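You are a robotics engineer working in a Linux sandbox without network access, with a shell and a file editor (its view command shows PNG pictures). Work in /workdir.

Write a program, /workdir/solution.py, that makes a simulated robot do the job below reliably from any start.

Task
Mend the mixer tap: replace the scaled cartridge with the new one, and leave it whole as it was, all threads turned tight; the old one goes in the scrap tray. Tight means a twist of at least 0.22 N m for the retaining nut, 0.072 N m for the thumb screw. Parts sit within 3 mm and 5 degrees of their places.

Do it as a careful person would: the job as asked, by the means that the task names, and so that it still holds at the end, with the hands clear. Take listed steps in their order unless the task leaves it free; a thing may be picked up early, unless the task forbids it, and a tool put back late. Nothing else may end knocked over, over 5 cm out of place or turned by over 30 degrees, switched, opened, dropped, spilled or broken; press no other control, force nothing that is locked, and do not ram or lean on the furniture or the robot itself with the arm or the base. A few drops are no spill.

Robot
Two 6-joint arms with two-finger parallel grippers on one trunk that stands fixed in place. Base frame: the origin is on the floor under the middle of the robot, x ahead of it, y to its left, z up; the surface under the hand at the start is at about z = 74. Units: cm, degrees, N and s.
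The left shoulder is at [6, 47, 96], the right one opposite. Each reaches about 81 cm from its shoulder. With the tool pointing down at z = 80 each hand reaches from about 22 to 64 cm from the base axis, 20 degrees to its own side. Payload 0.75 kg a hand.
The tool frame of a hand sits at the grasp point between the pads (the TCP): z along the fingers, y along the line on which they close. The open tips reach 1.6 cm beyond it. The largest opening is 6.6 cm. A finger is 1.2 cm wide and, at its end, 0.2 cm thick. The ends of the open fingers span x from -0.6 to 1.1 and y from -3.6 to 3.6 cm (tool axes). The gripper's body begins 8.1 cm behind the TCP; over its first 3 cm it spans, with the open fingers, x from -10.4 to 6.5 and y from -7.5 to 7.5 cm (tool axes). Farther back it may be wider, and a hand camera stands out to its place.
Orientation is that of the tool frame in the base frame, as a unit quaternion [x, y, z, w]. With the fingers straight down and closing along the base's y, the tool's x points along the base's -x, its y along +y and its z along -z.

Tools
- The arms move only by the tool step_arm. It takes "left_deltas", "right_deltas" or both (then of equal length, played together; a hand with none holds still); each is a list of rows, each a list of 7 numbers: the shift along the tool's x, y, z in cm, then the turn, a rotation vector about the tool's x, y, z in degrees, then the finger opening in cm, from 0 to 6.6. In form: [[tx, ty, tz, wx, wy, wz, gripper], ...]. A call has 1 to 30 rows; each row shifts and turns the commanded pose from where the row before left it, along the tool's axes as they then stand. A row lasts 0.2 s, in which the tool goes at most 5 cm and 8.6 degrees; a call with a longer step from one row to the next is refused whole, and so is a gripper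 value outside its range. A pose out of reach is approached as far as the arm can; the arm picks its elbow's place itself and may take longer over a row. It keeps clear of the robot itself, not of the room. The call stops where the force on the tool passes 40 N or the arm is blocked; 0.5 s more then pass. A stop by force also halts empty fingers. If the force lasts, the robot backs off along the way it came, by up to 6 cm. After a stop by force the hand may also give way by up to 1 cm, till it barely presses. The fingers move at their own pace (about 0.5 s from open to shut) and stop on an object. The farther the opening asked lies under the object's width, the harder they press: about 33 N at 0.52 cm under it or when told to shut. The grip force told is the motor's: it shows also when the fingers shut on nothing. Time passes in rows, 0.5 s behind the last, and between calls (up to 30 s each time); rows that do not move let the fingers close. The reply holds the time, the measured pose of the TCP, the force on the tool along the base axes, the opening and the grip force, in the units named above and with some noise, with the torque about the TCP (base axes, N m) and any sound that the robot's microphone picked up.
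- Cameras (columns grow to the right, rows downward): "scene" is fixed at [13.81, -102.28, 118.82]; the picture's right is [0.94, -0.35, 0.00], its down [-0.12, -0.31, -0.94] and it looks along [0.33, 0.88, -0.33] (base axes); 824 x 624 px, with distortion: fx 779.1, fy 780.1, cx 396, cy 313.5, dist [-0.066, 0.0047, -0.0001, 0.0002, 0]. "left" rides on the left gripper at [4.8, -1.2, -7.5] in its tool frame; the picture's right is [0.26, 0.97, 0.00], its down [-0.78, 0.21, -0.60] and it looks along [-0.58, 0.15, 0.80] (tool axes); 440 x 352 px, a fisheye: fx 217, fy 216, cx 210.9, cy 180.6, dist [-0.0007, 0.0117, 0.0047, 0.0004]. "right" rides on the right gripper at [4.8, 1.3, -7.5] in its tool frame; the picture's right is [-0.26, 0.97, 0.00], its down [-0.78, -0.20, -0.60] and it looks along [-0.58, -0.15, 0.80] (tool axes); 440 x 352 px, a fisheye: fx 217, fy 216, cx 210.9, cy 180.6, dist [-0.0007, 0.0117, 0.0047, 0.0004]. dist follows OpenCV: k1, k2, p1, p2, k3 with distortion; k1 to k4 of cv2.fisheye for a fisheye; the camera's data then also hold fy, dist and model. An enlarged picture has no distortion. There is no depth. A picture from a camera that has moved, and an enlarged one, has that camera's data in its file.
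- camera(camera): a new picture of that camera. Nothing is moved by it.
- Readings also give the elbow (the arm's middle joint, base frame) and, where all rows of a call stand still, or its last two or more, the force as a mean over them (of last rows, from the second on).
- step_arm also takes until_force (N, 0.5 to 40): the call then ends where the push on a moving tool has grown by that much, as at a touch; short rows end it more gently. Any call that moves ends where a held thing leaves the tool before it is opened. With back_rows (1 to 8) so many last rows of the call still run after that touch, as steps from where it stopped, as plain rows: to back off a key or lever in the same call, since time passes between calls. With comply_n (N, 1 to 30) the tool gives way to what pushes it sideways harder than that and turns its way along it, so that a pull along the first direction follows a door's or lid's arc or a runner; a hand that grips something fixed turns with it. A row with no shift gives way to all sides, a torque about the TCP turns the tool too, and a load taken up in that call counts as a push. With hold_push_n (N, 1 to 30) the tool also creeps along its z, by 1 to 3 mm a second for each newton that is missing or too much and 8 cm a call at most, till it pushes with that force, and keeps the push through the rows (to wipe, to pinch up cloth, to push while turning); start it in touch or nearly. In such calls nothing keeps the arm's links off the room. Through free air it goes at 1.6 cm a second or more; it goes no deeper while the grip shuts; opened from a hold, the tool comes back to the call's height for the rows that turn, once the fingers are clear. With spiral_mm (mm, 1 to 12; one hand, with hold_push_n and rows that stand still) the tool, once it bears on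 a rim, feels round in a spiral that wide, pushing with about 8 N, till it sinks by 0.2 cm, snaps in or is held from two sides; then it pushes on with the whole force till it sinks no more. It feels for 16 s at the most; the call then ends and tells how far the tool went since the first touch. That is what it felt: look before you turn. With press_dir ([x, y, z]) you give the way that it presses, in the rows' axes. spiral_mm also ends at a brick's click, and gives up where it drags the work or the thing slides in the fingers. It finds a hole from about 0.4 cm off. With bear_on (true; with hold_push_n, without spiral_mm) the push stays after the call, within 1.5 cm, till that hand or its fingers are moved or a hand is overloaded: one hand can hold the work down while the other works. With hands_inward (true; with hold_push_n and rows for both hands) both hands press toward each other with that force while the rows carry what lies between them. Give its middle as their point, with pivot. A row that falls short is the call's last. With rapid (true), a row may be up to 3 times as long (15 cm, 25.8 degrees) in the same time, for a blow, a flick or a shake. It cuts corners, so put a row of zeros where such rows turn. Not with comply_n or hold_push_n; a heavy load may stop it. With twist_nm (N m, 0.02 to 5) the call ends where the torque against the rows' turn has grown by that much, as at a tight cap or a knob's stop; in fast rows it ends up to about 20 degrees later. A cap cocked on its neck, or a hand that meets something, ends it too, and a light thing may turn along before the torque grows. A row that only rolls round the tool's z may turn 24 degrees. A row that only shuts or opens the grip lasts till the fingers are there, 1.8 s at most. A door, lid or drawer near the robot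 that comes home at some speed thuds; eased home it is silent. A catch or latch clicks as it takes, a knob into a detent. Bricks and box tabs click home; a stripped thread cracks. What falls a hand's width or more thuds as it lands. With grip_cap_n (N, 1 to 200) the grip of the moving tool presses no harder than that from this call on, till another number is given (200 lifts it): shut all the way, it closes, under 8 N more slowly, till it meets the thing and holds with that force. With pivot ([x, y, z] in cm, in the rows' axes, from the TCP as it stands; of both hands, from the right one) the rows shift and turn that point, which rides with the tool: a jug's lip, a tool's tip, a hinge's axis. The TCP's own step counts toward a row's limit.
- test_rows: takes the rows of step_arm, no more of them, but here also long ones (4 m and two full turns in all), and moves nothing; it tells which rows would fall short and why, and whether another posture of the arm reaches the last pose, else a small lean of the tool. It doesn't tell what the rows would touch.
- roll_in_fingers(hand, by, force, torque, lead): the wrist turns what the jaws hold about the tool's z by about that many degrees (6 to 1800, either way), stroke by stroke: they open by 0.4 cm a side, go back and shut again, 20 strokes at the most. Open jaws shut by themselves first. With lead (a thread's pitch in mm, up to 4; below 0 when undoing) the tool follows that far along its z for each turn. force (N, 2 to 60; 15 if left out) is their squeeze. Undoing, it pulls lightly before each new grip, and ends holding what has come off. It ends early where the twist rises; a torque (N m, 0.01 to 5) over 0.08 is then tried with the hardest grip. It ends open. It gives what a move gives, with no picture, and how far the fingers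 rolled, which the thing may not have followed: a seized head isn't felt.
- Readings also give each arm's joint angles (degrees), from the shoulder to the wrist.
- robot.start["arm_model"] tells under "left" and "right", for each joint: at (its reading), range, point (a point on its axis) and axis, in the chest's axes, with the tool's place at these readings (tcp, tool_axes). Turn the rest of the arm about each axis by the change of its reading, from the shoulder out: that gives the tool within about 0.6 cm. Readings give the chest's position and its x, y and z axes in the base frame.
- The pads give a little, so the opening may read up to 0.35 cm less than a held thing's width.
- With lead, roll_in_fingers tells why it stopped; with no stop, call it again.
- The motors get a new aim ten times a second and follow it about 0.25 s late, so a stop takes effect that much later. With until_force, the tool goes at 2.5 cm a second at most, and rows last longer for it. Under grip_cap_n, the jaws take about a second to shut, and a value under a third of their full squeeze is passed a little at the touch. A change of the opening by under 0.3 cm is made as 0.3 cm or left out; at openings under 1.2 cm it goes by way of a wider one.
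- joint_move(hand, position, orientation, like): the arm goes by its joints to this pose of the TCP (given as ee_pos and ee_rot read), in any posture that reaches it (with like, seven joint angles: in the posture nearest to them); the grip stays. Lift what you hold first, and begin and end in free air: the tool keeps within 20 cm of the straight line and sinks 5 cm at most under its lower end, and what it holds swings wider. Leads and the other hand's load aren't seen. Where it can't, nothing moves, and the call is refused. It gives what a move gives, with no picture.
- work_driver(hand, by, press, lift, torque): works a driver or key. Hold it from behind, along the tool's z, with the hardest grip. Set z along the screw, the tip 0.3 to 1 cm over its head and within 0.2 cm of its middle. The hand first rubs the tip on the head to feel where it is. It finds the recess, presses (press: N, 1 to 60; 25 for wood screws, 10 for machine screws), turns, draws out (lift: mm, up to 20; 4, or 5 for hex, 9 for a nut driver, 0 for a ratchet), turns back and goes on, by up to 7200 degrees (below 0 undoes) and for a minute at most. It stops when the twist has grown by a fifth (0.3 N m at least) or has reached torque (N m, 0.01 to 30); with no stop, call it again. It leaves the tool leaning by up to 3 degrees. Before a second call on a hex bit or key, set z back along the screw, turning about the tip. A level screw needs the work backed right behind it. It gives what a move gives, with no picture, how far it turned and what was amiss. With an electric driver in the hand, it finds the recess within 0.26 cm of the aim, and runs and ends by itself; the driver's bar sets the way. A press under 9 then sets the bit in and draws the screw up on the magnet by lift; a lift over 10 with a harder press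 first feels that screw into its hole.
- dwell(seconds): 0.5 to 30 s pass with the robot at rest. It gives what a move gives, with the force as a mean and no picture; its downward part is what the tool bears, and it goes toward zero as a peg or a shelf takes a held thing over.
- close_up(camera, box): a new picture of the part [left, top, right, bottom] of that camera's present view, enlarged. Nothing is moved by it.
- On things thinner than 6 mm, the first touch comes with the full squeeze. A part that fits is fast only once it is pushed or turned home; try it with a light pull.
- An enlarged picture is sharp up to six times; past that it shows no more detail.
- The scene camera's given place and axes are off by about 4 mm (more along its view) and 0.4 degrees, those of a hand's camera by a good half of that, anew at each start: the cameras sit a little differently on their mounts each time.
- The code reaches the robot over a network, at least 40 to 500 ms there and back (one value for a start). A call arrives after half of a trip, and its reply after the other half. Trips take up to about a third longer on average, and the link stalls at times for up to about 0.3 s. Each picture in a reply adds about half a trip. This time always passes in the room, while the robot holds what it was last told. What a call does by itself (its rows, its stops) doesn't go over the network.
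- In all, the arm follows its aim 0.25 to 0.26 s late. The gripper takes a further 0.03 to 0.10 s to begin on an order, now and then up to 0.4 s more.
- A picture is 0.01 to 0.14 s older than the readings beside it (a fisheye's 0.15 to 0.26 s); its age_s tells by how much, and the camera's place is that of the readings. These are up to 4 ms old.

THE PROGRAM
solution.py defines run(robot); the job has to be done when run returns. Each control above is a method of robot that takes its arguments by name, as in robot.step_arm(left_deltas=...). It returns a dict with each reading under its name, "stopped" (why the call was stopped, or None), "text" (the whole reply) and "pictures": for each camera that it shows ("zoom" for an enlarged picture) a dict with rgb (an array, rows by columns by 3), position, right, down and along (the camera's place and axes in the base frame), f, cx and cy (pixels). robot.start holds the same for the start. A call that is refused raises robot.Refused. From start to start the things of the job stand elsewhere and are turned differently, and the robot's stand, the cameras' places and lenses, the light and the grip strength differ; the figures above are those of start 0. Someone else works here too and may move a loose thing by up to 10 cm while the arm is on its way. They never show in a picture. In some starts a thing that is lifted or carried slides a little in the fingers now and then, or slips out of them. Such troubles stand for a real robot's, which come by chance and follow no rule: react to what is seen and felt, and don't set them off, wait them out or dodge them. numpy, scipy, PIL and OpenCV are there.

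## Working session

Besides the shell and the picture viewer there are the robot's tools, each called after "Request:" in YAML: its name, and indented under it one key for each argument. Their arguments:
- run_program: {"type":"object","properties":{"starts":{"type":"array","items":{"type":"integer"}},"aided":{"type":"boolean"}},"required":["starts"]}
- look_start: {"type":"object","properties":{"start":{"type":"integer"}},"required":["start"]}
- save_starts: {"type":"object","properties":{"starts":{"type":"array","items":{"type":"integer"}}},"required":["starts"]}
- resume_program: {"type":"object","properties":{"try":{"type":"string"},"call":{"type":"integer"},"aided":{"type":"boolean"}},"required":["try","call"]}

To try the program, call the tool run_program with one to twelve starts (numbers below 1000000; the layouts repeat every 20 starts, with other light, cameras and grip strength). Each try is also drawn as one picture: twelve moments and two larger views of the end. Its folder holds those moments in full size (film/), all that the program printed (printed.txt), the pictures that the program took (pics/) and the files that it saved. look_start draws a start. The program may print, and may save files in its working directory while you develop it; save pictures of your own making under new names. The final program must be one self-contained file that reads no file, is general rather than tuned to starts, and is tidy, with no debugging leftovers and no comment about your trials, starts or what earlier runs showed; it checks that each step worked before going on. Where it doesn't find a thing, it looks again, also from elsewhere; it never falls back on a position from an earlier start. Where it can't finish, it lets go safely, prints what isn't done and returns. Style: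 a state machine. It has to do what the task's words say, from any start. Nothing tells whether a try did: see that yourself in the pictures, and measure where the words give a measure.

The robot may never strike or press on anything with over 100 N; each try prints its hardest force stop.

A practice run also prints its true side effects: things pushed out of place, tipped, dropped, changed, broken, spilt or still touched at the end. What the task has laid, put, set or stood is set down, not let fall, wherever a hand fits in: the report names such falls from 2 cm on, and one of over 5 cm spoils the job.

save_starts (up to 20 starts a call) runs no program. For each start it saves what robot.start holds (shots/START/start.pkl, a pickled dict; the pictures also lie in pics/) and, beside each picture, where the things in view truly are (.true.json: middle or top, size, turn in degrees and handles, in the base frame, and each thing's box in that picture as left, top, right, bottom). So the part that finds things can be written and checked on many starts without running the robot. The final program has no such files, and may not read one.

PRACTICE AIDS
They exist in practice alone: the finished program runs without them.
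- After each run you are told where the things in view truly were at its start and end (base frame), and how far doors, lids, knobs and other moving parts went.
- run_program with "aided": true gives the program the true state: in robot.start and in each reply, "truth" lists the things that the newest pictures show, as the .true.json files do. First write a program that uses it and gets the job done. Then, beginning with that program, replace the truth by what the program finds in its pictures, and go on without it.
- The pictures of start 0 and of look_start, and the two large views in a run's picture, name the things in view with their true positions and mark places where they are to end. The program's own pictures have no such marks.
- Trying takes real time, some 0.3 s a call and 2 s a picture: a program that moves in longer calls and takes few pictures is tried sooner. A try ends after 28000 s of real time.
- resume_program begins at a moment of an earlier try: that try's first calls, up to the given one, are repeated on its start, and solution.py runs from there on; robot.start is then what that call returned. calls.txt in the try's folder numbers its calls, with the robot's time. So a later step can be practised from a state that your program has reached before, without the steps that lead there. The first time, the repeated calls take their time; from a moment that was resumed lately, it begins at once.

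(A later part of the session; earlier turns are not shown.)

View /tmp/m0.jpg

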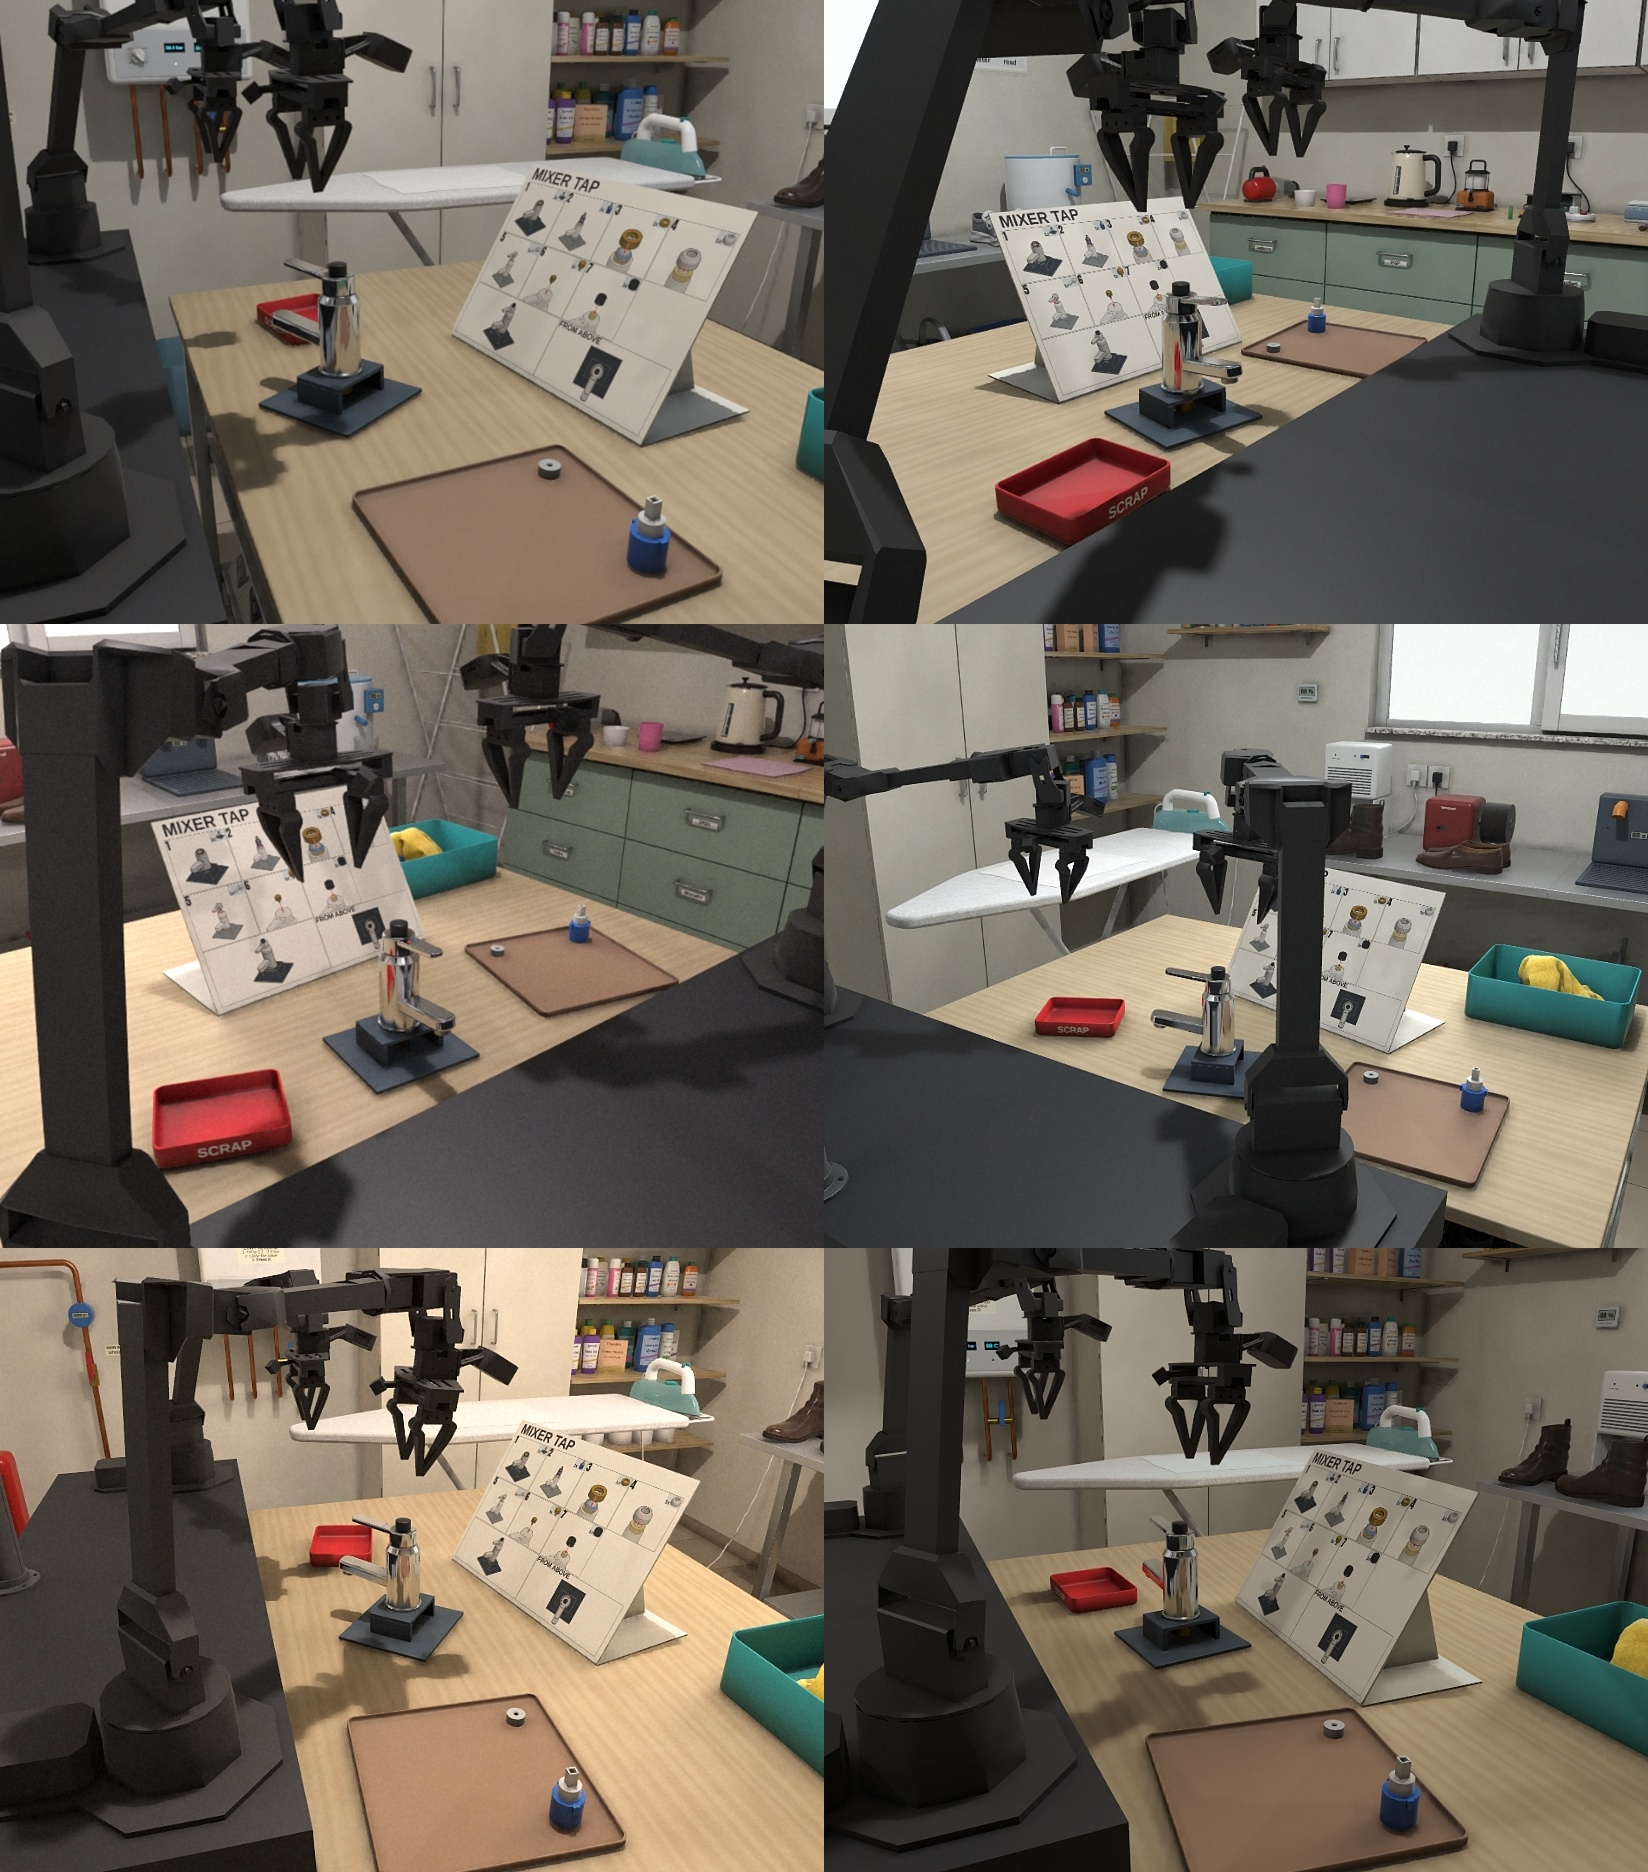

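View /tmp/m1.jpg

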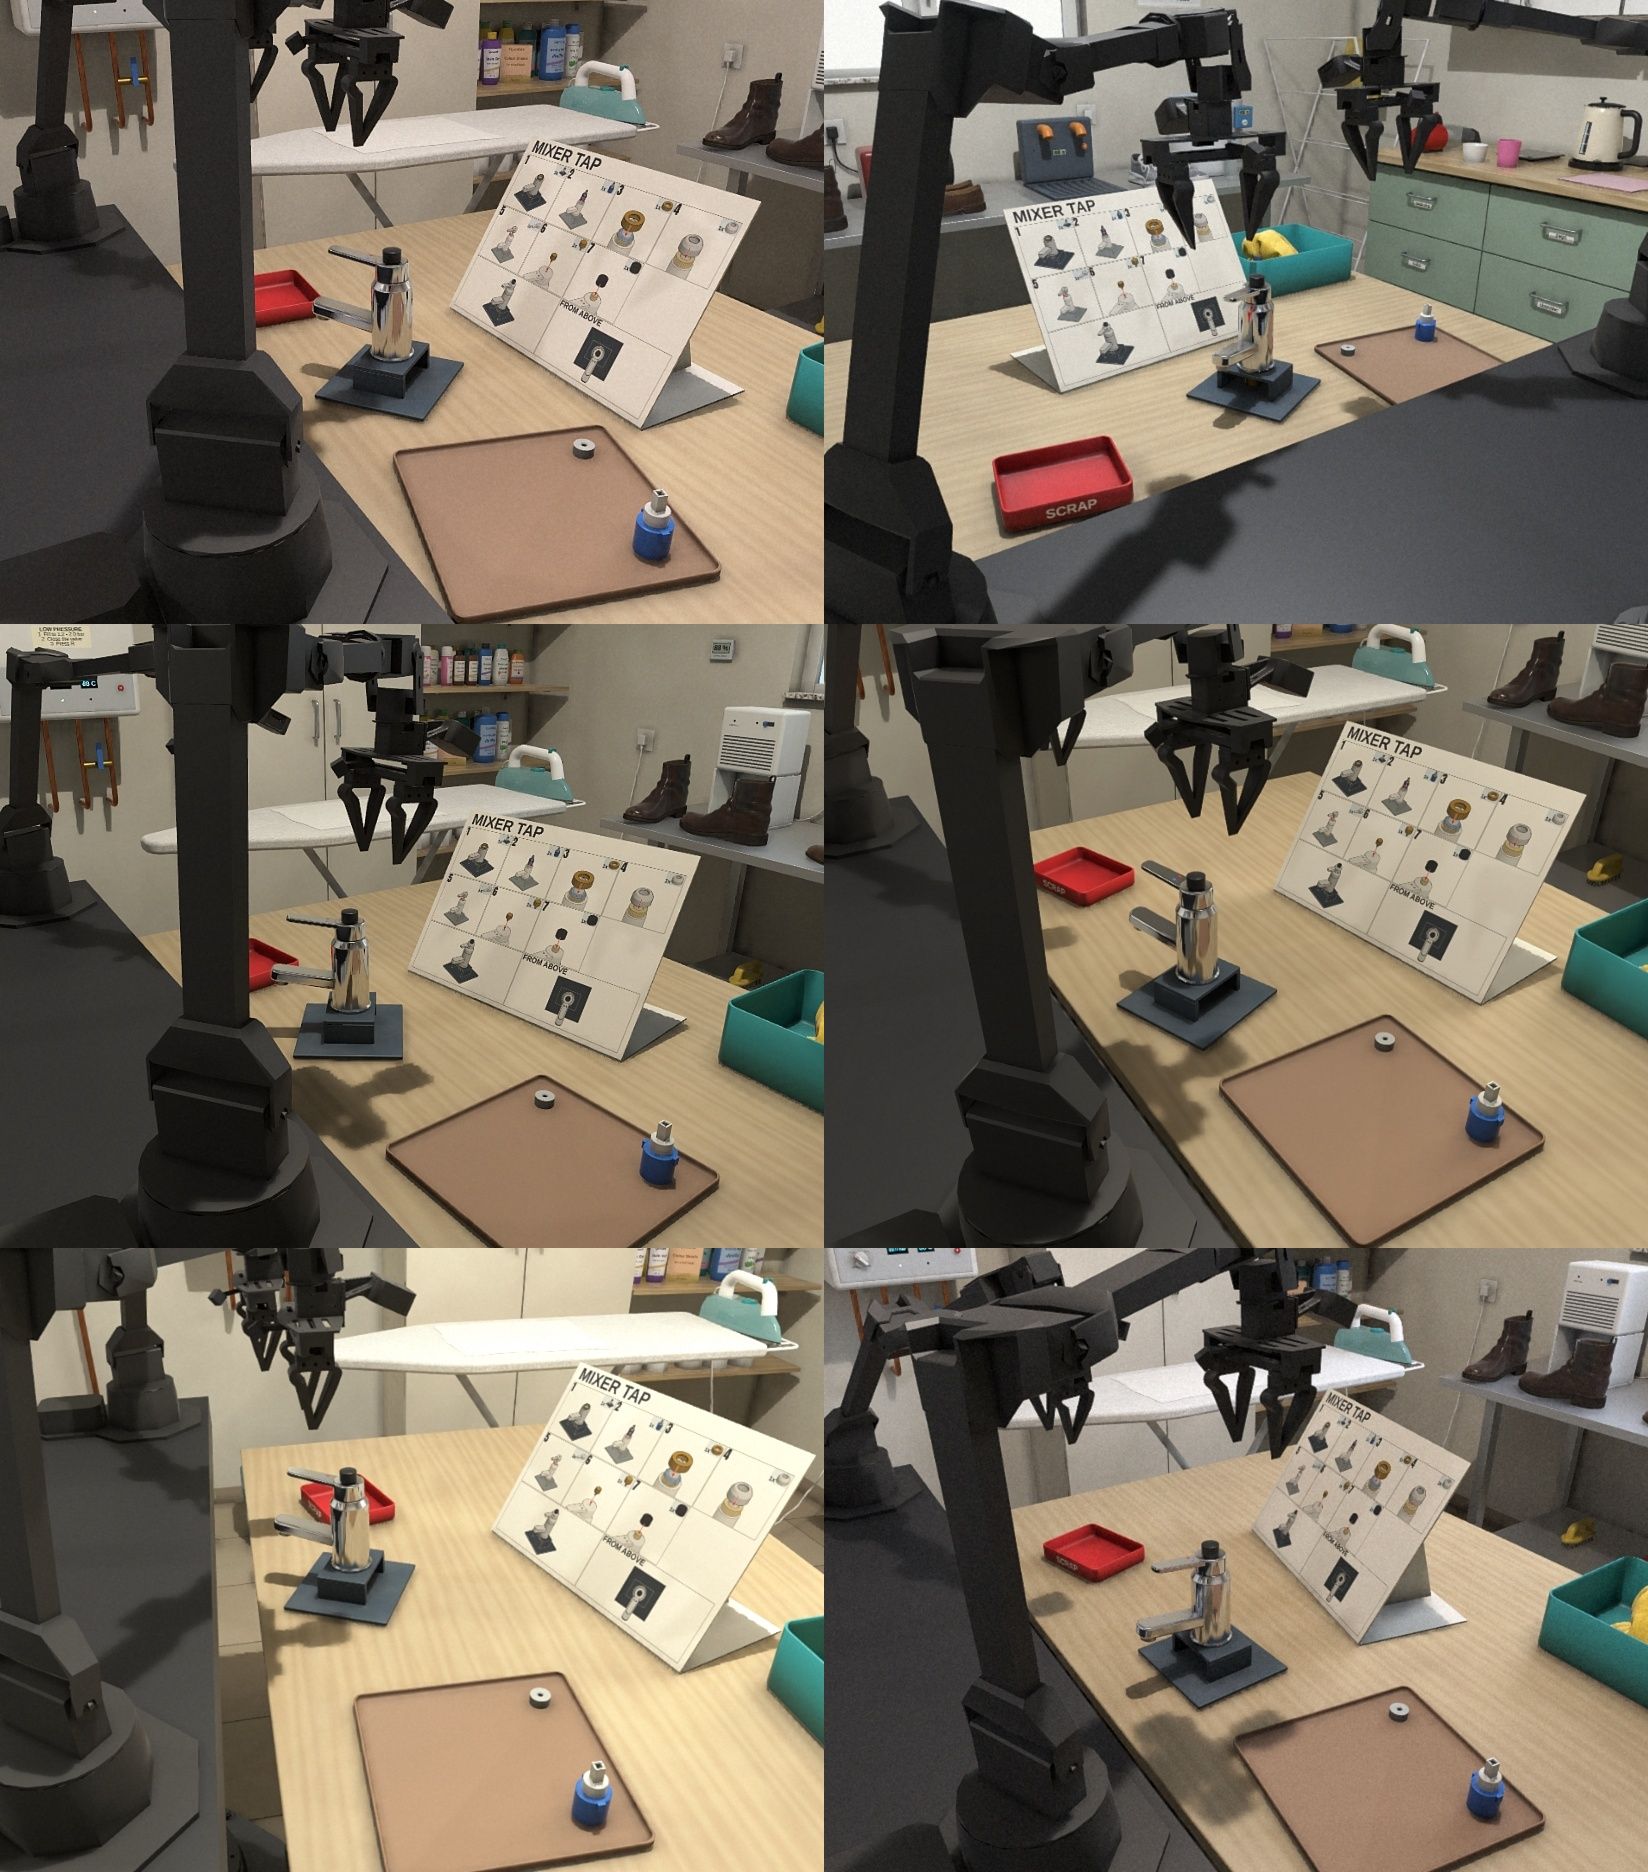

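```bash
cd /workdir; cat > solution.py <<'E'
import cv2, numpy as np
def save(n,r,k='zoom'):
    p=r['pictures'][k]
    cv2.imwrite(n+'.png',p['rgb'][:,:,::-1])
    print(n,{a:(b if a!='rgb' else b.shape) for a,b in p.items()})
def run(robot):
    print([a for a in dir(robot) if not a.startswith('_')])
    print(robot.start.get('truth'))
    for n,b in dict(l1=[490,160,640,272],l2=[590,190,760,320],l3=[480,220,660,340],l4=[450,290,660,420],tap=[250,240,430,375],cart=[600,480,720,590],hold=[500,430,600,505]).items():
        r=robot.close_up(camera='scene',box=b)
        save(n,r)
    print(r['text'])
    r=robot.camera(camera='right'); print(r['text'], r.keys())
    r=robot.close_up(camera='right',box=[240,60,340,140]); save('r1',r)
    r=robot.step_arm(right_deltas=[[0,0,-1,0,0,0,6.6]]); print(r['text'], r.keys(), r['pictures'].keys())
E
```

```text
(no output)
```

Request:
run_program:
  starts: [0]
  aided: true

```text
start 0: the program ran to its end; ended at 5 s after 10 calls; force stops 0; side effects: none; picture: runs/002_start0/film.png
truly, at the start (base frame, cm): mixer body middle [39.0, -11.0, 80.7], turned -146.0 degrees; new cartridge middle [55.6, -55.8, 77.7], turned -88.0 degrees; mixer lever middle [38.2, -9.8, 90.7], turned -146.0 degrees; dome shroud middle [40.1, -12.6, 87.8], turned -146.0 degrees; screw cover middle [40.1, -12.6, 92.2], turned -146.0 degrees; scrap top [42.9, 16.4, 74.4], turned -79.0 degrees; scrap tray middle [42.9, 16.4, 75.5], turned -79.0 degrees; brown parts tray middle [47.2, -48.1, 74.8], turned -88.0 degrees
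truly, at the end (base frame, cm): mixer body middle [39.0, -11.0, 80.7], turned -146.0 degrees; new cartridge middle [55.6, -55.8, 77.7], turned -88.0 degrees; mixer lever middle [38.2, -9.8, 90.7], turned -146.0 degrees; dome shroud middle [40.1, -12.6, 87.8], turned -146.0 degrees; screw cover middle [40.1, -12.6, 92.2], turned -146.0 degrees; scrap top [42.9, 16.4, 74.4], turned -79.0 degrees; scrap tray middle [42.9, 16.4, 75.5], turned -79.0 degrees; brown parts tray middle [47.2, -48.1, 74.8], turned -88.0 degrees
down': array([-0.1156, -0.3068, -0.9447]), 'along': array([ 0.3331,  0.8841, -0.3278]), 'f': 3024.0, 'cx': -209.8, 'cy': 150.5, 'age_s': 0.105, 'rgb': (626, 824, 3)}
tap {'position': array([  13.81, -102.28,  118.82]), 'right': array([ 0.9358, -0.3526,  0.    ]), 'down': array([-0.1156, -0.3068, -0.9447]), 'along': array([ 0.3331,  0.8841, -0.3278]), 'f': 3556.9, 'cx': 668.5, 'cy': 340.5, 'age_s': 0.068, 'rgb': (626, 824, 3)}
cart {'position': array([  13.81, -102.28,  118.82]), 'right': array([ 0.9358, -0.3526,  0.    ]), 'down': array([-0.1156, -0.3068, -0.9447]), 'along': array([ 0.3331,  0.8841, -0.3278]), 'f': 4267.2, 'cx': -1056.1, 'cy': -917.7, 'age_s': 0.067, 'rgb': (626, 824, 3)}
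hold {'position': array([  13.81, -102.28,  118.82]), 'right': array([ 0.9358, -0.3526,  0.    ]), 'down': array([-0.1156, -0.3068, -0.9447]), 'along': array([ 0.3331,  0.8841, -0.3278]), 'f': 6323.8, 'cx': -846.4, 'cy': -943.6, 'age_s': 0.117, 'rgb': (626, 824, 3)}
8.12 times; it has an f, cx and cy of its own
taken dict_keys(['stopped', 'text', 'taken', 'truth', 'pictures'])
r1 {'position': array([ 30.31, -21.52, 113.47]), 'right': array([ 0.2501,  0.9681, -0.0113]), 'down': array([ 0.7831, -0.1954,  0.5903]), 'along': array([ 0.5693, -0.1566, -0.8071]), 'f': 698.0, 'cx': -95.6, 'cy': 537.9, 'age_s': 0.189, 'rgb': (440, 440, 3)}
time_s: 4.8
left_ee_pos: [28.35, 5.44, 105.66]
left_ee_rot: [0.002, 1.0, 0.007, -0.004]
left_force: [2.3, -3.6, 1.6]
left_ft_torque: [0.22, 0.03, 0.0]
left_width: 6.6
left_grasp_force: 0.2
left_joint angles: [61.7, 24.6, 0.0, 56.1, 0.0, 100.2, 61.5]
left_elbow: [14.5, 31.21, 120.8]
right_ee_pos: [34.89, -22.91, 106.71]
right_ee_rot: [-0.003, 1.0, -0.005, -0.007]
right_force: [-3.7, -3.1, -3.4]
right_ft_torque: [0.08, -0.15, -0.01]
right_width: 6.6
right_grasp_force: 0.0
right_joint angles: [39.8, 4.0, 0.0, 83.8, 0.0, 93.3, 39.4]
right_elbow: [12.2, -41.9, 125.5]
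right joints allow a turn about the tool's z of: [130.0, -210.0]
chest position: [-0.0, -0.01, 96.0]
chest axes: [[1.0, 0.0, 0.0], [0.0, 1.0, 0.0], [0.0, 0.0, 1.0]] dict_keys(['stopped', 'text', 'time_s', 'left_ee_pos', 'left_ee_rot', 'left_force', 'left_ft_torque', 'left_width', 'left_grasp_force', 'left_joint angles', 'left_elbow', 'right_ee_pos', 'right_ee_rot', 'right_force', 'right_ft_torque', 'right_width', 'right_grasp_force', 'right_joint angles', 'right_elbow', "right joints allow a turn about the tool's z of", 'chest position', 'chest axes', 'truth', 'pictures']) dict_keys([])
```

```bash
cd /workdir; ls -R runs/002_start0; cat runs/002_start0/printed.txt | head -c 3000; cat runs/002_start0/calls.txt; python3 -c "
import cv2,numpy as np,glob
d=glob.glob('runs/002_start0/**/l1.png',recursive=True)[0][:-6]
L=lambda n:cv2.imread(d+n+'.png')
cv2.imwrite('/tmp/l.jpg',np.vstack([np.hstack([L('l1'),L('l2')]),np.hstack([L('l3'),L('l4')])]))
cv2.imwrite('/tmp/t.jpg',np.vstack([np.hstack([L('tap'),L('cart')]),np.hstack([L('hold'),cv2.copyMakeBorder(cv2.resize(L('r1'),(626,626)),0,0,0,198,0)])]))
"
```

```text
runs/002_start0:
calls.txt
cart.png
film
film.png
hold.png
l1.png
l2.png
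l3.png
l4.png
pics
printed.txt
r1.png
solution.py
tap.png

runs/002_start0/film:
00_0s.png
01_0s.png
02_0s.png
03_0s.png
04_0s.png
05_0s.png
06_5s.png
07_5s.png
08_5s.png
09_5s.png
10_5s.png
11_5s.png

runs/002_start0/pics:
000_left.json
000_left.png
000_right.json
000_right.png
000_scene.json
000_scene.png
001_zoom.json
001_zoom.png
002_zoom.json
002_zoom.png
003_zoom.json
003_zoom.png
004_zoom.json
004_zoom.png
005_zoom.json
005_zoom.png
006_zoom.json
006_zoom.png
007_zoom.json
007_zoom.png
008_right.json
008_right.png
009_zoom.json
009_zoom.png
['Refused', 'start']
[{'name': 'mixer body', 'centre': [39.0, -11.0, 80.7], 'size': [16.0, 18.9, 13.4], 'yaw': -146.0, 'tilt': 0, 'foot_top_z': [74.0, 87.4]}, {'name': 'new cartridge', 'centre': [55.6, -55.8, 77.7], 'size': [4.0, 3.5, 6.6], 'yaw': -88.0, 'tilt': 0, 'foot_top_z': [74.4, 81.0]}, {'name': 'mixer lever', 'centre': [38.2, -9.8, 90.7], 'size': [4.1, 10.8, 2.9], 'yaw': -146.0, 'tilt': 0, 'foot_top_z': [89.2, 92.1]}, {'name': 'dome shroud', 'centre': [40.1, -12.6, 87.8], 'size': [5.2, 5.2, 2.7], 'yaw': -146.0, 'tilt': 0, 'foot_top_z': [86.4, 89.1]}, {'name': 'screw cover', 'centre': [40.1, -12.6, 92.2], 'size': [2.4, 2.4, 1.4], 'yaw': -146.0, 'tilt': 0, 'foot_top_z': [91.5, 92.9]}, {'name': 'scrap', 'top': [42.9, 16.4, 74.4], 'size': [14.4, 11.4], 'yaw': -79.0}, {'name': 'scrap tray', 'centre': [42.9, 16.4, 75.5], 'size': [15.0, 12.0, 3.0], 'yaw': -79.0, 'tilt': 0, 'foot_top_z': [74.0, 77.0]}, {'name': 'brown parts tray', 'centre': [47.2, -48.1, 74.8], 'size': [26.0, 26.0, 1.6], 'yaw': -88.0, 'tilt': 0, 'foot_top_z': [74.0, 75.6]}]
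l1 {'position': array([  13.81, -102.28,  118.82]), 'right': array([ 0.9358, -0.3526,  0.    ]), 'down': array([-0.1156, -0.3068, -0.9447]), 'along': array([ 0.3331,  0.8841, -0.3278]), 'f': 4223.0, 'cx': -510.4, 'cy': 844.6, 'age_s': 0.07, 'rgb': (626, 824, 3)}
l2 {'position': array([  13.81, -102.28,  118.82]), 'right': array([ 0.9358, -0.3526,  0.    ]), 'down': array([-0.1156, -0.3068, -0.9447]), 'along': array([ 0.3331,  0.8841, -0.3278]), 'f': 3666.6, 'cx': -916.9, 'cy': 592.3, 'age_s': 0.12, 'rgb': (626, 824, 3)}
l3 {'position': array([  13.81, -102.28,  118.82]), 'right': array([ 0.9358, -0.3526,  0.    ]), 'down': array([-0.1156, -0.3068, -0.9447]), 'along': array([ 0.3331,  0.8841, -0.3278]), 'f': 3523.5, 'cx': -380.1, 'cy': 465.5, 'age_s': 0.092, 'rgb': (626, 824, 3)}
l4 {'position': array([  13.81, -102.28,  118.82]), 'right': array([ 0.9358, -0.3526,  0.    ]), 'down': array([-0.1156, -0.3068, -0.9447]), 'along': array([ 0.3331,  0.8841, -0.3278]), 'f': 3024.0, 'cx': -209.8, 'cy': 150.5, 'age_s': 0.105, 'rgb': (626, 824, 3)}
tap {'position': array([  13.81, -102.28,  118.82]), 'right': array([ 0.9358, -0.3526,  0.    ]), 'down': array([-0.1156, -0.3068, -0.9447]), 'along': array([ 0.3331,  0.8841, -0.3278]), 'f': 3556.9, 'cx': 668.5, 'cy': 340.5, 'age_s': 0.068, 'rgb': (626, 824, 3)}
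cart {'position': array([  13.81, -102.28,  118.82]), 'right': array([ 0.9358, -0.3526,  0.    ]), 'down': array([-0.1156, -0.3068, -0.9447]), 'along': array([ 0.3331,  0.8841, -0.3278]), 'f': 4267.2, 'cx': -1056.1, 'cy': -917.7, 'age_s': 0.067, 'rgb': (626, 824, 3)}
hold {'position': array([  13.81, -102.28,  118.82]), 'right': array([ 0.9358, -0.3526,  0.    ]), 'down': array([-0.1156, -0.3068, -0.9447]), 'along': array([ 0.3331,  0.8841, -0.3278]), 'f': 6323.8, 'cx': -846.4, 'cy': -943.6, 'age_s': 0.117, 'rgb': (626, 824, 3)}
8.12 times; it has an f, cx and cy of its own
taken dict_keys(['stopped', 'text', 'taken',1 0.2 s close_up
2 0.7 s close_up
3 1.1 s close_up
4 1.6 s close_up
5 2.0 s close_up
6 2.4 s close_up
7 2.9 s close_up
8 3.3 s camera
9 3.7 s close_up
10 4.8 s step_arm
```

View /tmp/l.jpg

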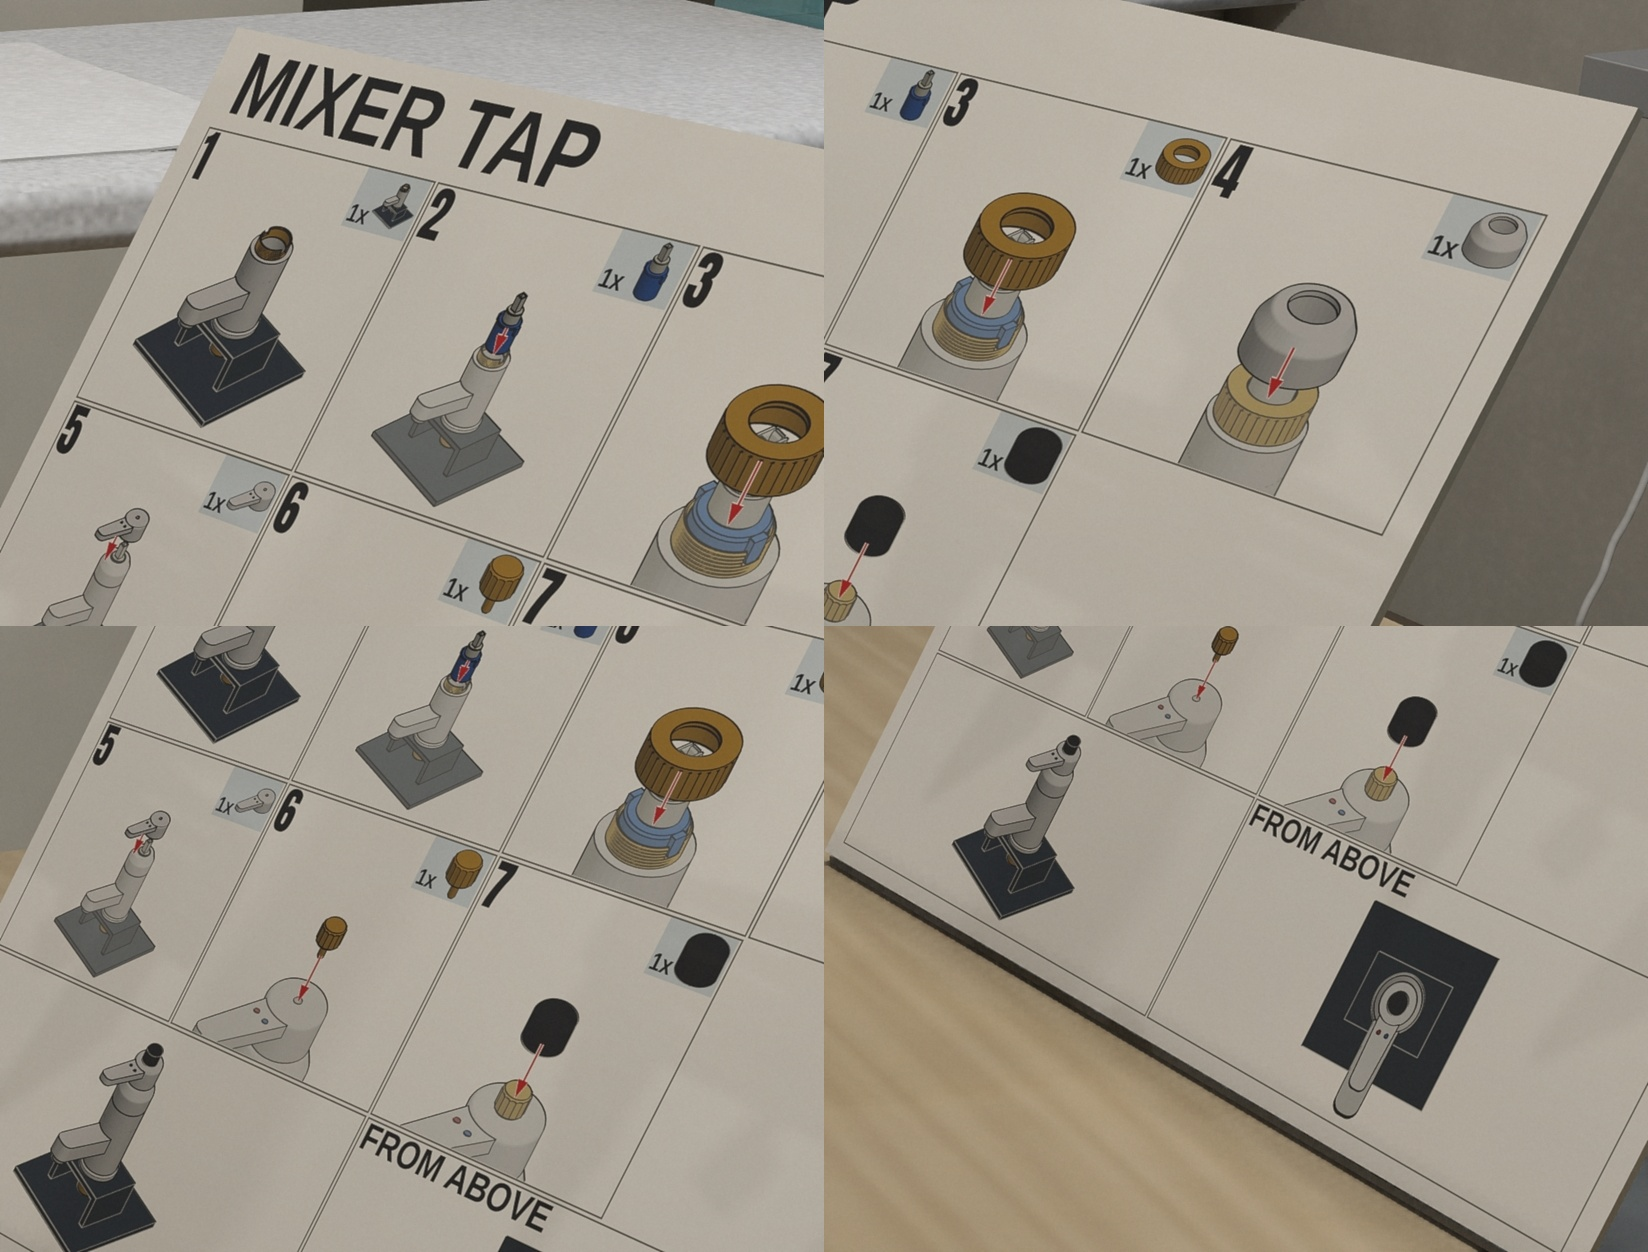

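View /tmp/t.jpg

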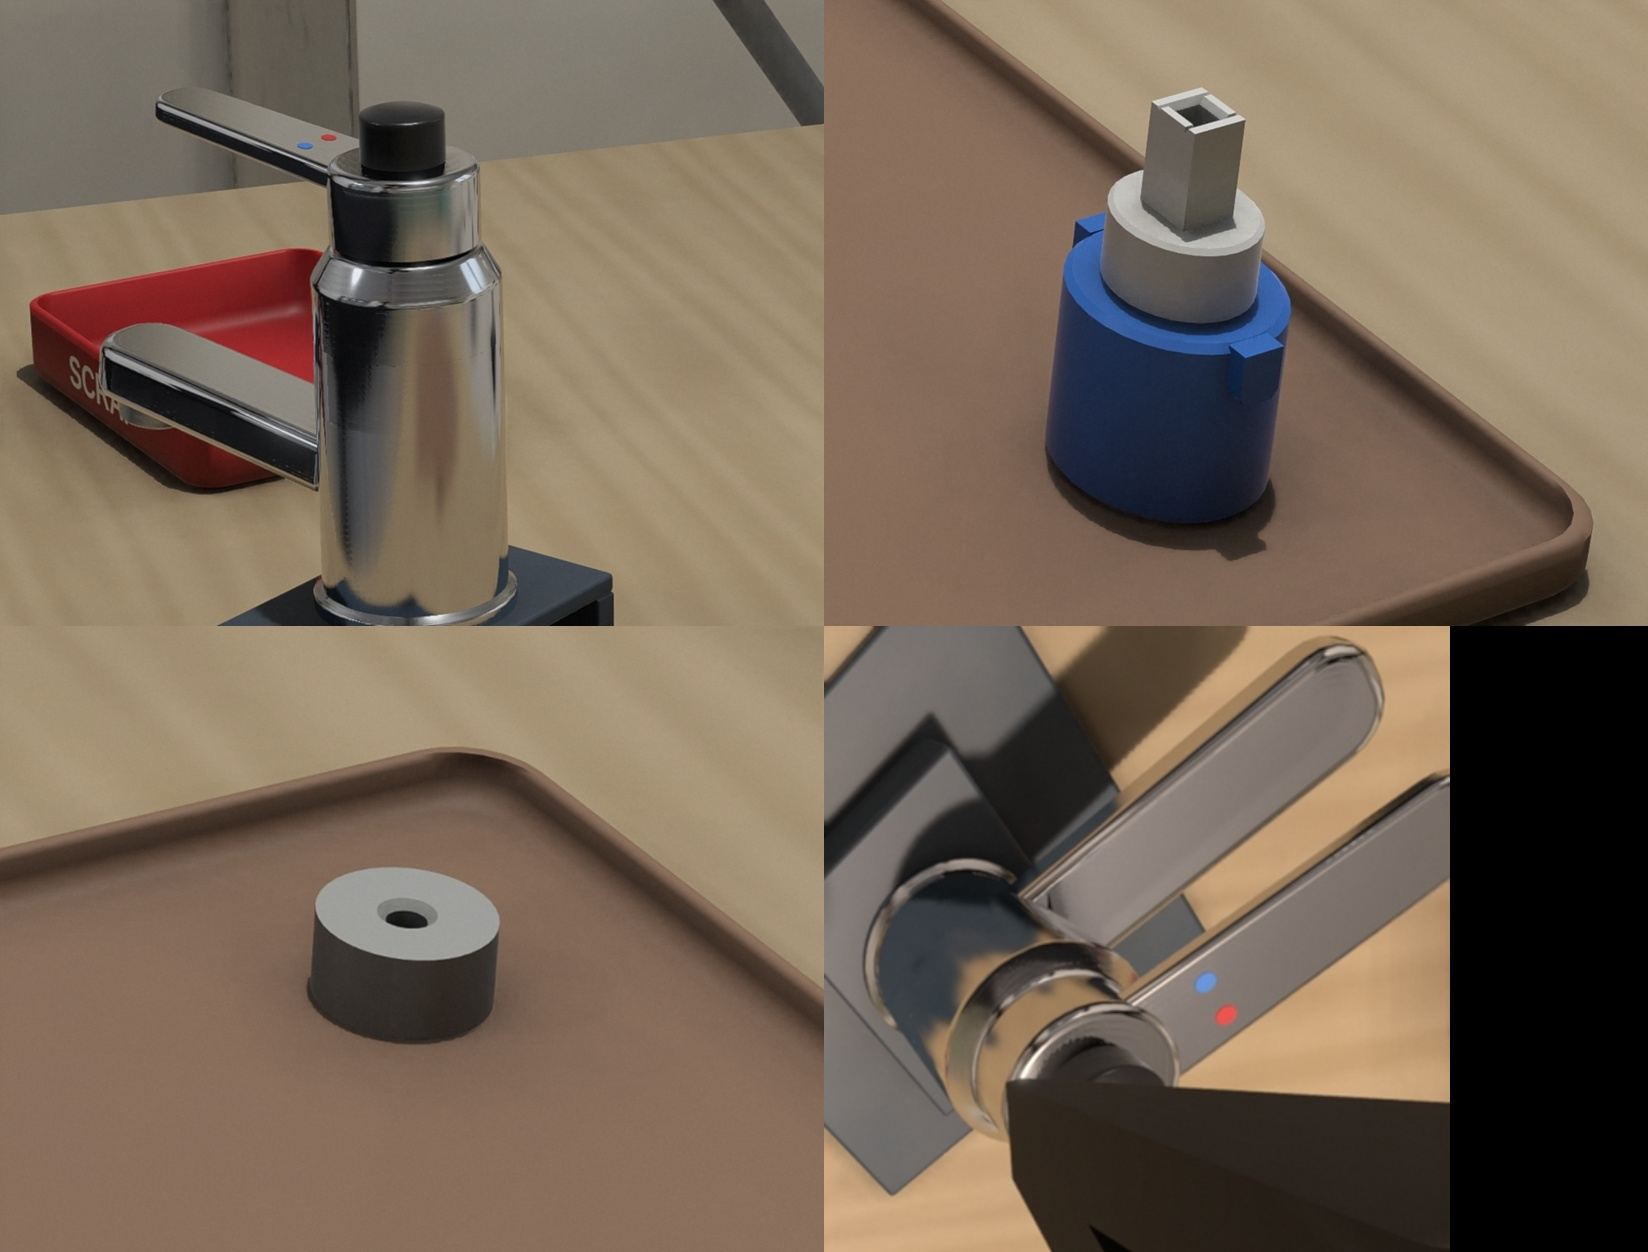

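```bash
mkdir -p /workdir/dev; cd /workdir; cat > dev/base0.py <<'E'
import cv2, numpy as np, pickle, time
from scipy.spatial.transform import Rotation as Rot
np.set_printoptions(precision=2,suppress=True,linewidth=200)
DOWN=np.diag([-1.,1,-1])
def Rz(a): return Rot.from_euler('z',a,degrees=True).as_matrix()
def Ry(a): return Rot.from_euler('y',a,degrees=True).as_matrix()
def Rx(a): return Rot.from_euler('x',a,degrees=True).as_matrix()
class B:
    def __init__(s,robot):
        s.r=robot; s.last=dict(robot.start); s.log=[]; s.g={h:s.last.get(h+'_width',6.6) for h in('left','right')}
        if 'right_ee_pos' not in s.last: s.last=robot.dwell(seconds=0.5); s.g={h:s.last[h+'_width'] for h in('left','right')}
    def pose(s,h):
        return np.array(s.last[h+'_ee_pos']),Rot.from_quat(s.last[h+'_ee_rot']).as_matrix()
    def call(s,name,**k):
        r=getattr(s.r,name)(**k); s.last={**s.last,**r}
        if r['stopped']: print('STOP',r['stopped'])
        return r
    def step(s,h,rows,**k):
        return s.call('step_arm',**{h+'_deltas':[[float(x) for x in r] for r in rows]},**k)
    def shift(s,h,dp,dR=np.eye(3),v=2.5,w=7,hold=0,**k):
        p,R=s.pose(h)
        rv=Rot.from_matrix(R.T@dR@R).as_rotvec(degrees=True)
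        n=max(1,int(np.ceil(max(np.linalg.norm(dp)/v,np.linalg.norm(rv)/w))))
        rows=[]
        for i in range(n):
            Ri=R@Rot.from_rotvec(rv*i/n,degrees=True).as_matrix()
            rows.append([*(Ri.T@np.array(dp)/n),*(rv/n),s.g[h]])
        rows+=[[0,0,0,0,0,0,s.g[h]]]*hold
        for i in range(0,len(rows),30):
            r=s.step(h,rows[i:i+30],**k)
            if r['stopped']: break
        return r
    def goto(s,h,p1,R1,it=1,vb=False,**k):
        for i in range(it):
            p,R=s.pose(h)
            r=s.shift(h,np.array(p1)-p,R1@R.T,**k)
            p,R=s.pose(h)
            if vb: print('  err',p-p1,Rot.from_matrix(R@R1.T).as_rotvec(degrees=True),s.last[h+'_force'],s.last[h+'_ft_torque'])
        return r
    def state(s,h,t=''):
        p,R=s.pose(h)
        print(t,'t',s.last['time_s'],p,Rot.from_matrix(R@DOWN.T).as_rotvec(degrees=True),'F',s.last[h+'_force'],'T',s.last[h+'_ft_torque'],'w',s.last[h+'_width'],s.last[h+'_grasp_force'],'q',s.last[h+'_joint angles'])
    def pic(s,cam,name,box=None):
        r=s.r.camera(camera=cam) if box is None else s.r.close_up(camera=cam,box=[int(b) for b in box])
        p=list(r['pictures'].values())[0]
        cv2.imwrite(name+'.png',p['rgb'][:,:,::-1])
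        pickle.dump(dict(pic=p,cam=cam,box=box,last={k:v for k,v in s.last.items() if k!='pictures'},truth=r.get('truth')),open(name+'.pkl','wb'))
        return p
def truth(st,name):
    for t in st.get('truth',[]):
        if t['name']==name: return t
E
cat dev/base0.py > solution.py; cat >> solution.py <<'E'
def run(robot):
    b=B(robot); h='right'
    ax=np.array(truth(robot.start,'screw cover')['centre'])
    b.goto('left',[28,25,106],DOWN)
    P=np.array([ax[0],ax[1],99.])
    b.goto(h,P,DOWN,it=6,vb=True)
    b.state(h)
    for i in range(2):
        b.shift(h,[0,0,0]); b.state(h,'zero')
    for k in range(3):
        for sg in (1,-1):
            for i in range(8):
                d=np.zeros(3); d[k]=sg*0.1
                b.shift(h,d); b.state(h,f'{k} {sg}')
    n=0
    for dp,yaw in [((0,0,0),0),((0,0,0),60),((0,0,0),-60),((0,0,0),120),((0,0,6),0),((-6,0,0),0),((0,-8,0),0),((0,0,-4),0)]:
        b.goto(h,P+dp,Rz(yaw)@DOWN,it=2,vb=True)
        b.pic(h,f'p{n}')
        b.pic(h,f'z{n}',[110,0,330,200])
        n+=1
E
```

```text
(no output)
```

Request:
run_program:
  starts: [0]
  aided: true

```text
start 0: the program ran to its end; ended at 96 s after 89 calls; force stops 0; side effects: none; picture: runs/003_start0/film.png
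truly, at the start (base frame, cm): mixer body middle [39.0, -11.0, 80.7], turned -146.0 degrees; new cartridge middle [55.6, -55.8, 77.7], turned -88.0 degrees; mixer lever middle [38.2, -9.8, 90.7], turned -146.0 degrees; dome shroud middle [40.1, -12.6, 87.8], turned -146.0 degrees; screw cover middle [40.1, -12.6, 92.2], turned -146.0 degrees; scrap top [42.9, 16.4, 74.4], turned -79.0 degrees; scrap tray middle [42.9, 16.4, 75.5], turned -79.0 degrees; brown parts tray middle [47.2, -48.1, 74.8], turned -88.0 degrees
truly, at the end (base frame, cm): mixer body middle [39.0, -11.0, 80.7], turned -146.0 degrees; new cartridge middle [55.6, -55.8, 77.7], turned -88.0 degrees; mixer lever middle [38.2, -9.8, 90.7], turned -146.0 degrees; dome shroud middle [40.1, -12.6, 87.8], turned -146.0 degrees; screw cover middle [40.1, -12.6, 92.2], turned -146.0 degrees; scrap top [42.9, 16.4, 74.4], turned -79.0 degrees; scrap tray middle [42.9, 16.4, 75.5], turned -79.0 degrees; tap leaflet middle [75.6, -15.7, 87.3], turned -83.0 degrees; brown parts tray middle [47.2, -48.1, 74.8], turned -88.0 degrees
-12.64  98.96] [-0.8   1.03  0.  ] F [-0.8, -0.6, -3.4] T [0.04, -0.03, 0.02] w 6.6 0.0 q [45.2, 26.7, 0.0, 65.5, 0.1, 89.0, 45.2]
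2 -1 t 52.8 [ 40.03 -12.63  99.01] [-0.69  0.92  0.  ] F [1.7, 1.9, -0.7] T [-0.1, 0.14, 0.01] w 6.6 0.1 q [45.2, 26.7, 0.0, 65.5, 0.1, 89.0, 45.2]
2 -1 t 53.8 [ 40.1  -12.59  99.02] [-0.46  0.69  0.  ] F [5.8, 5.7, 1.7] T [-0.11, 0.09, -0.02] w 6.6 0.0 q [45.2, 26.7, 0.0, 65.5, 0.1, 88.7, 45.2]
2 -1 t 54.7 [ 40.11 -12.57  99.03] [-0.46  0.57  0.  ] F [3.9, 4.5, 1.5] T [-0.12, 0.12, 0.0] w 6.6 0.1 q [45.2, 26.7, 0.0, 65.5, 0.1, 88.6, 45.2]
2 -1 t 55.7 [ 40.11 -12.58  99.03] [-0.46  0.57  0.  ] F [3.8, 4.4, 0.7] T [-0.11, 0.14, 0.0] w 6.6 0.0 q [45.2, 26.6, 0.0, 65.6, 0.1, 88.6, 45.2]
2 -1 t 56.7 [ 40.13 -12.57  98.88] [-0.46  0.57  0.  ] F [5.9, 6.3, 2.8] T [-0.1, 0.11, 0.0] w 6.6 0.0 q [45.2, 26.6, 0.0, 65.9, 0.1, 88.3, 45.2]
2 -1 t 57.7 [ 40.1  -12.57  98.75] [-0.34  0.57  0.  ] F [6.5, 6.2, 2.0] T [-0.11, 0.13, 0.01] w 6.6 0.2 q [45.2, 26.6, 0.0, 66.2, 0.1, 88.0, 45.2]
2 -1 t 58.7 [ 40.12 -12.56  98.66] [-0.46  0.46 -0.11] F [6.0, 5.9, 2.5] T [-0.12, 0.1, -0.02] w 6.6 0.1 q [45.2, 26.6, 0.0, 66.4, 0.1, 87.7, 45.2]
  err [ 0.02  0.04 -0.51] [-0.34  0.46 -0.11] [7.3, 8.2, 2.0] [-0.02, 0.17, 0.01]
  err [ 0.01 -0.07  0.05] [ 0.11 -0.23  0.  ] [8.6, 8.3, 1.4] [-0.05, 0.14, 0.0]
  err [-0.07 -0.16  0.09] [-0.06  0.1  -0.25] [-1.6, -2.0, -2.7] [0.01, -0.01, -0.04]
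  err [-0.02 -0.1   0.22] [ 0.06 -0.1  -0.16] [-2.9, -3.2, -1.6] [-0.03, 0.04, 0.01]
  err [0.1  0.18 0.41] [ 0.68 -0.66  0.67] [-0.3, 1.0, -0.8] [0.14, -0.05, 0.01]
  err [-0.07 -0.02  0.42] [ 0.04 -0.16  0.16] [-5.5, -4.8, -1.1] [0.06, -0.14, 0.02]
  err [-0.01 -0.02 -0.14] [ 0.14 -0.21 -0.51] [-2.5, -2.0, -0.4] [0.15, -0.03, -0.03]
  err [-0.15 -0.13 -0.14] [-0.4   0.23 -0.1 ] [-6.2, -5.2, -2.3] [0.02, -0.15, -0.02]
  err [ 0.04  0.11 -0.02] [0.11 0.11 0.57] [-5.4, -5.4, -3.5] [0.11, -0.02, 0.04]
  err [ 0.06  0.1  -0.02] [0.11 0.11 0.23] [-3.5, -3.1, -1.8] [0.09, -0.06, -0.02]
  err [ 0.19  0.1  -0.71] [-0.57  0.57 -0.11] [6.5, 7.1, 0.0] [-0.06, 0.15, 0.03]
  err [ 0.02 -0.06 -0.09] [-0.11  0.11 -0.46] [6.6, 7.2, 1.5] [-0.04, 0.14, 0.0]
  err [ 0.02 -0.13  0.07] [ 0.11 -0.11 -0.46] [8.0, 5.0, 1.4] [-0.11, 0.05, -0.01]
  err [-0.07 -0.08  0.1 ] [ 0.11 -0.11  0.34] [4.8, 3.6, 1.0] [-0.02, 0.07, -0.01]
  err [-0.41 -0.19  0.58] [ 0.23 -0.23  0.34] [-5.2, -5.8, -0.5] [-0.06, 0.15, 0.03]
  err [-0.04  0.16  0.04] [ 0.11 -0.11  0.23] [-5.8, -5.8, -0.9] [-0.06, 0.09, 0.03]
```

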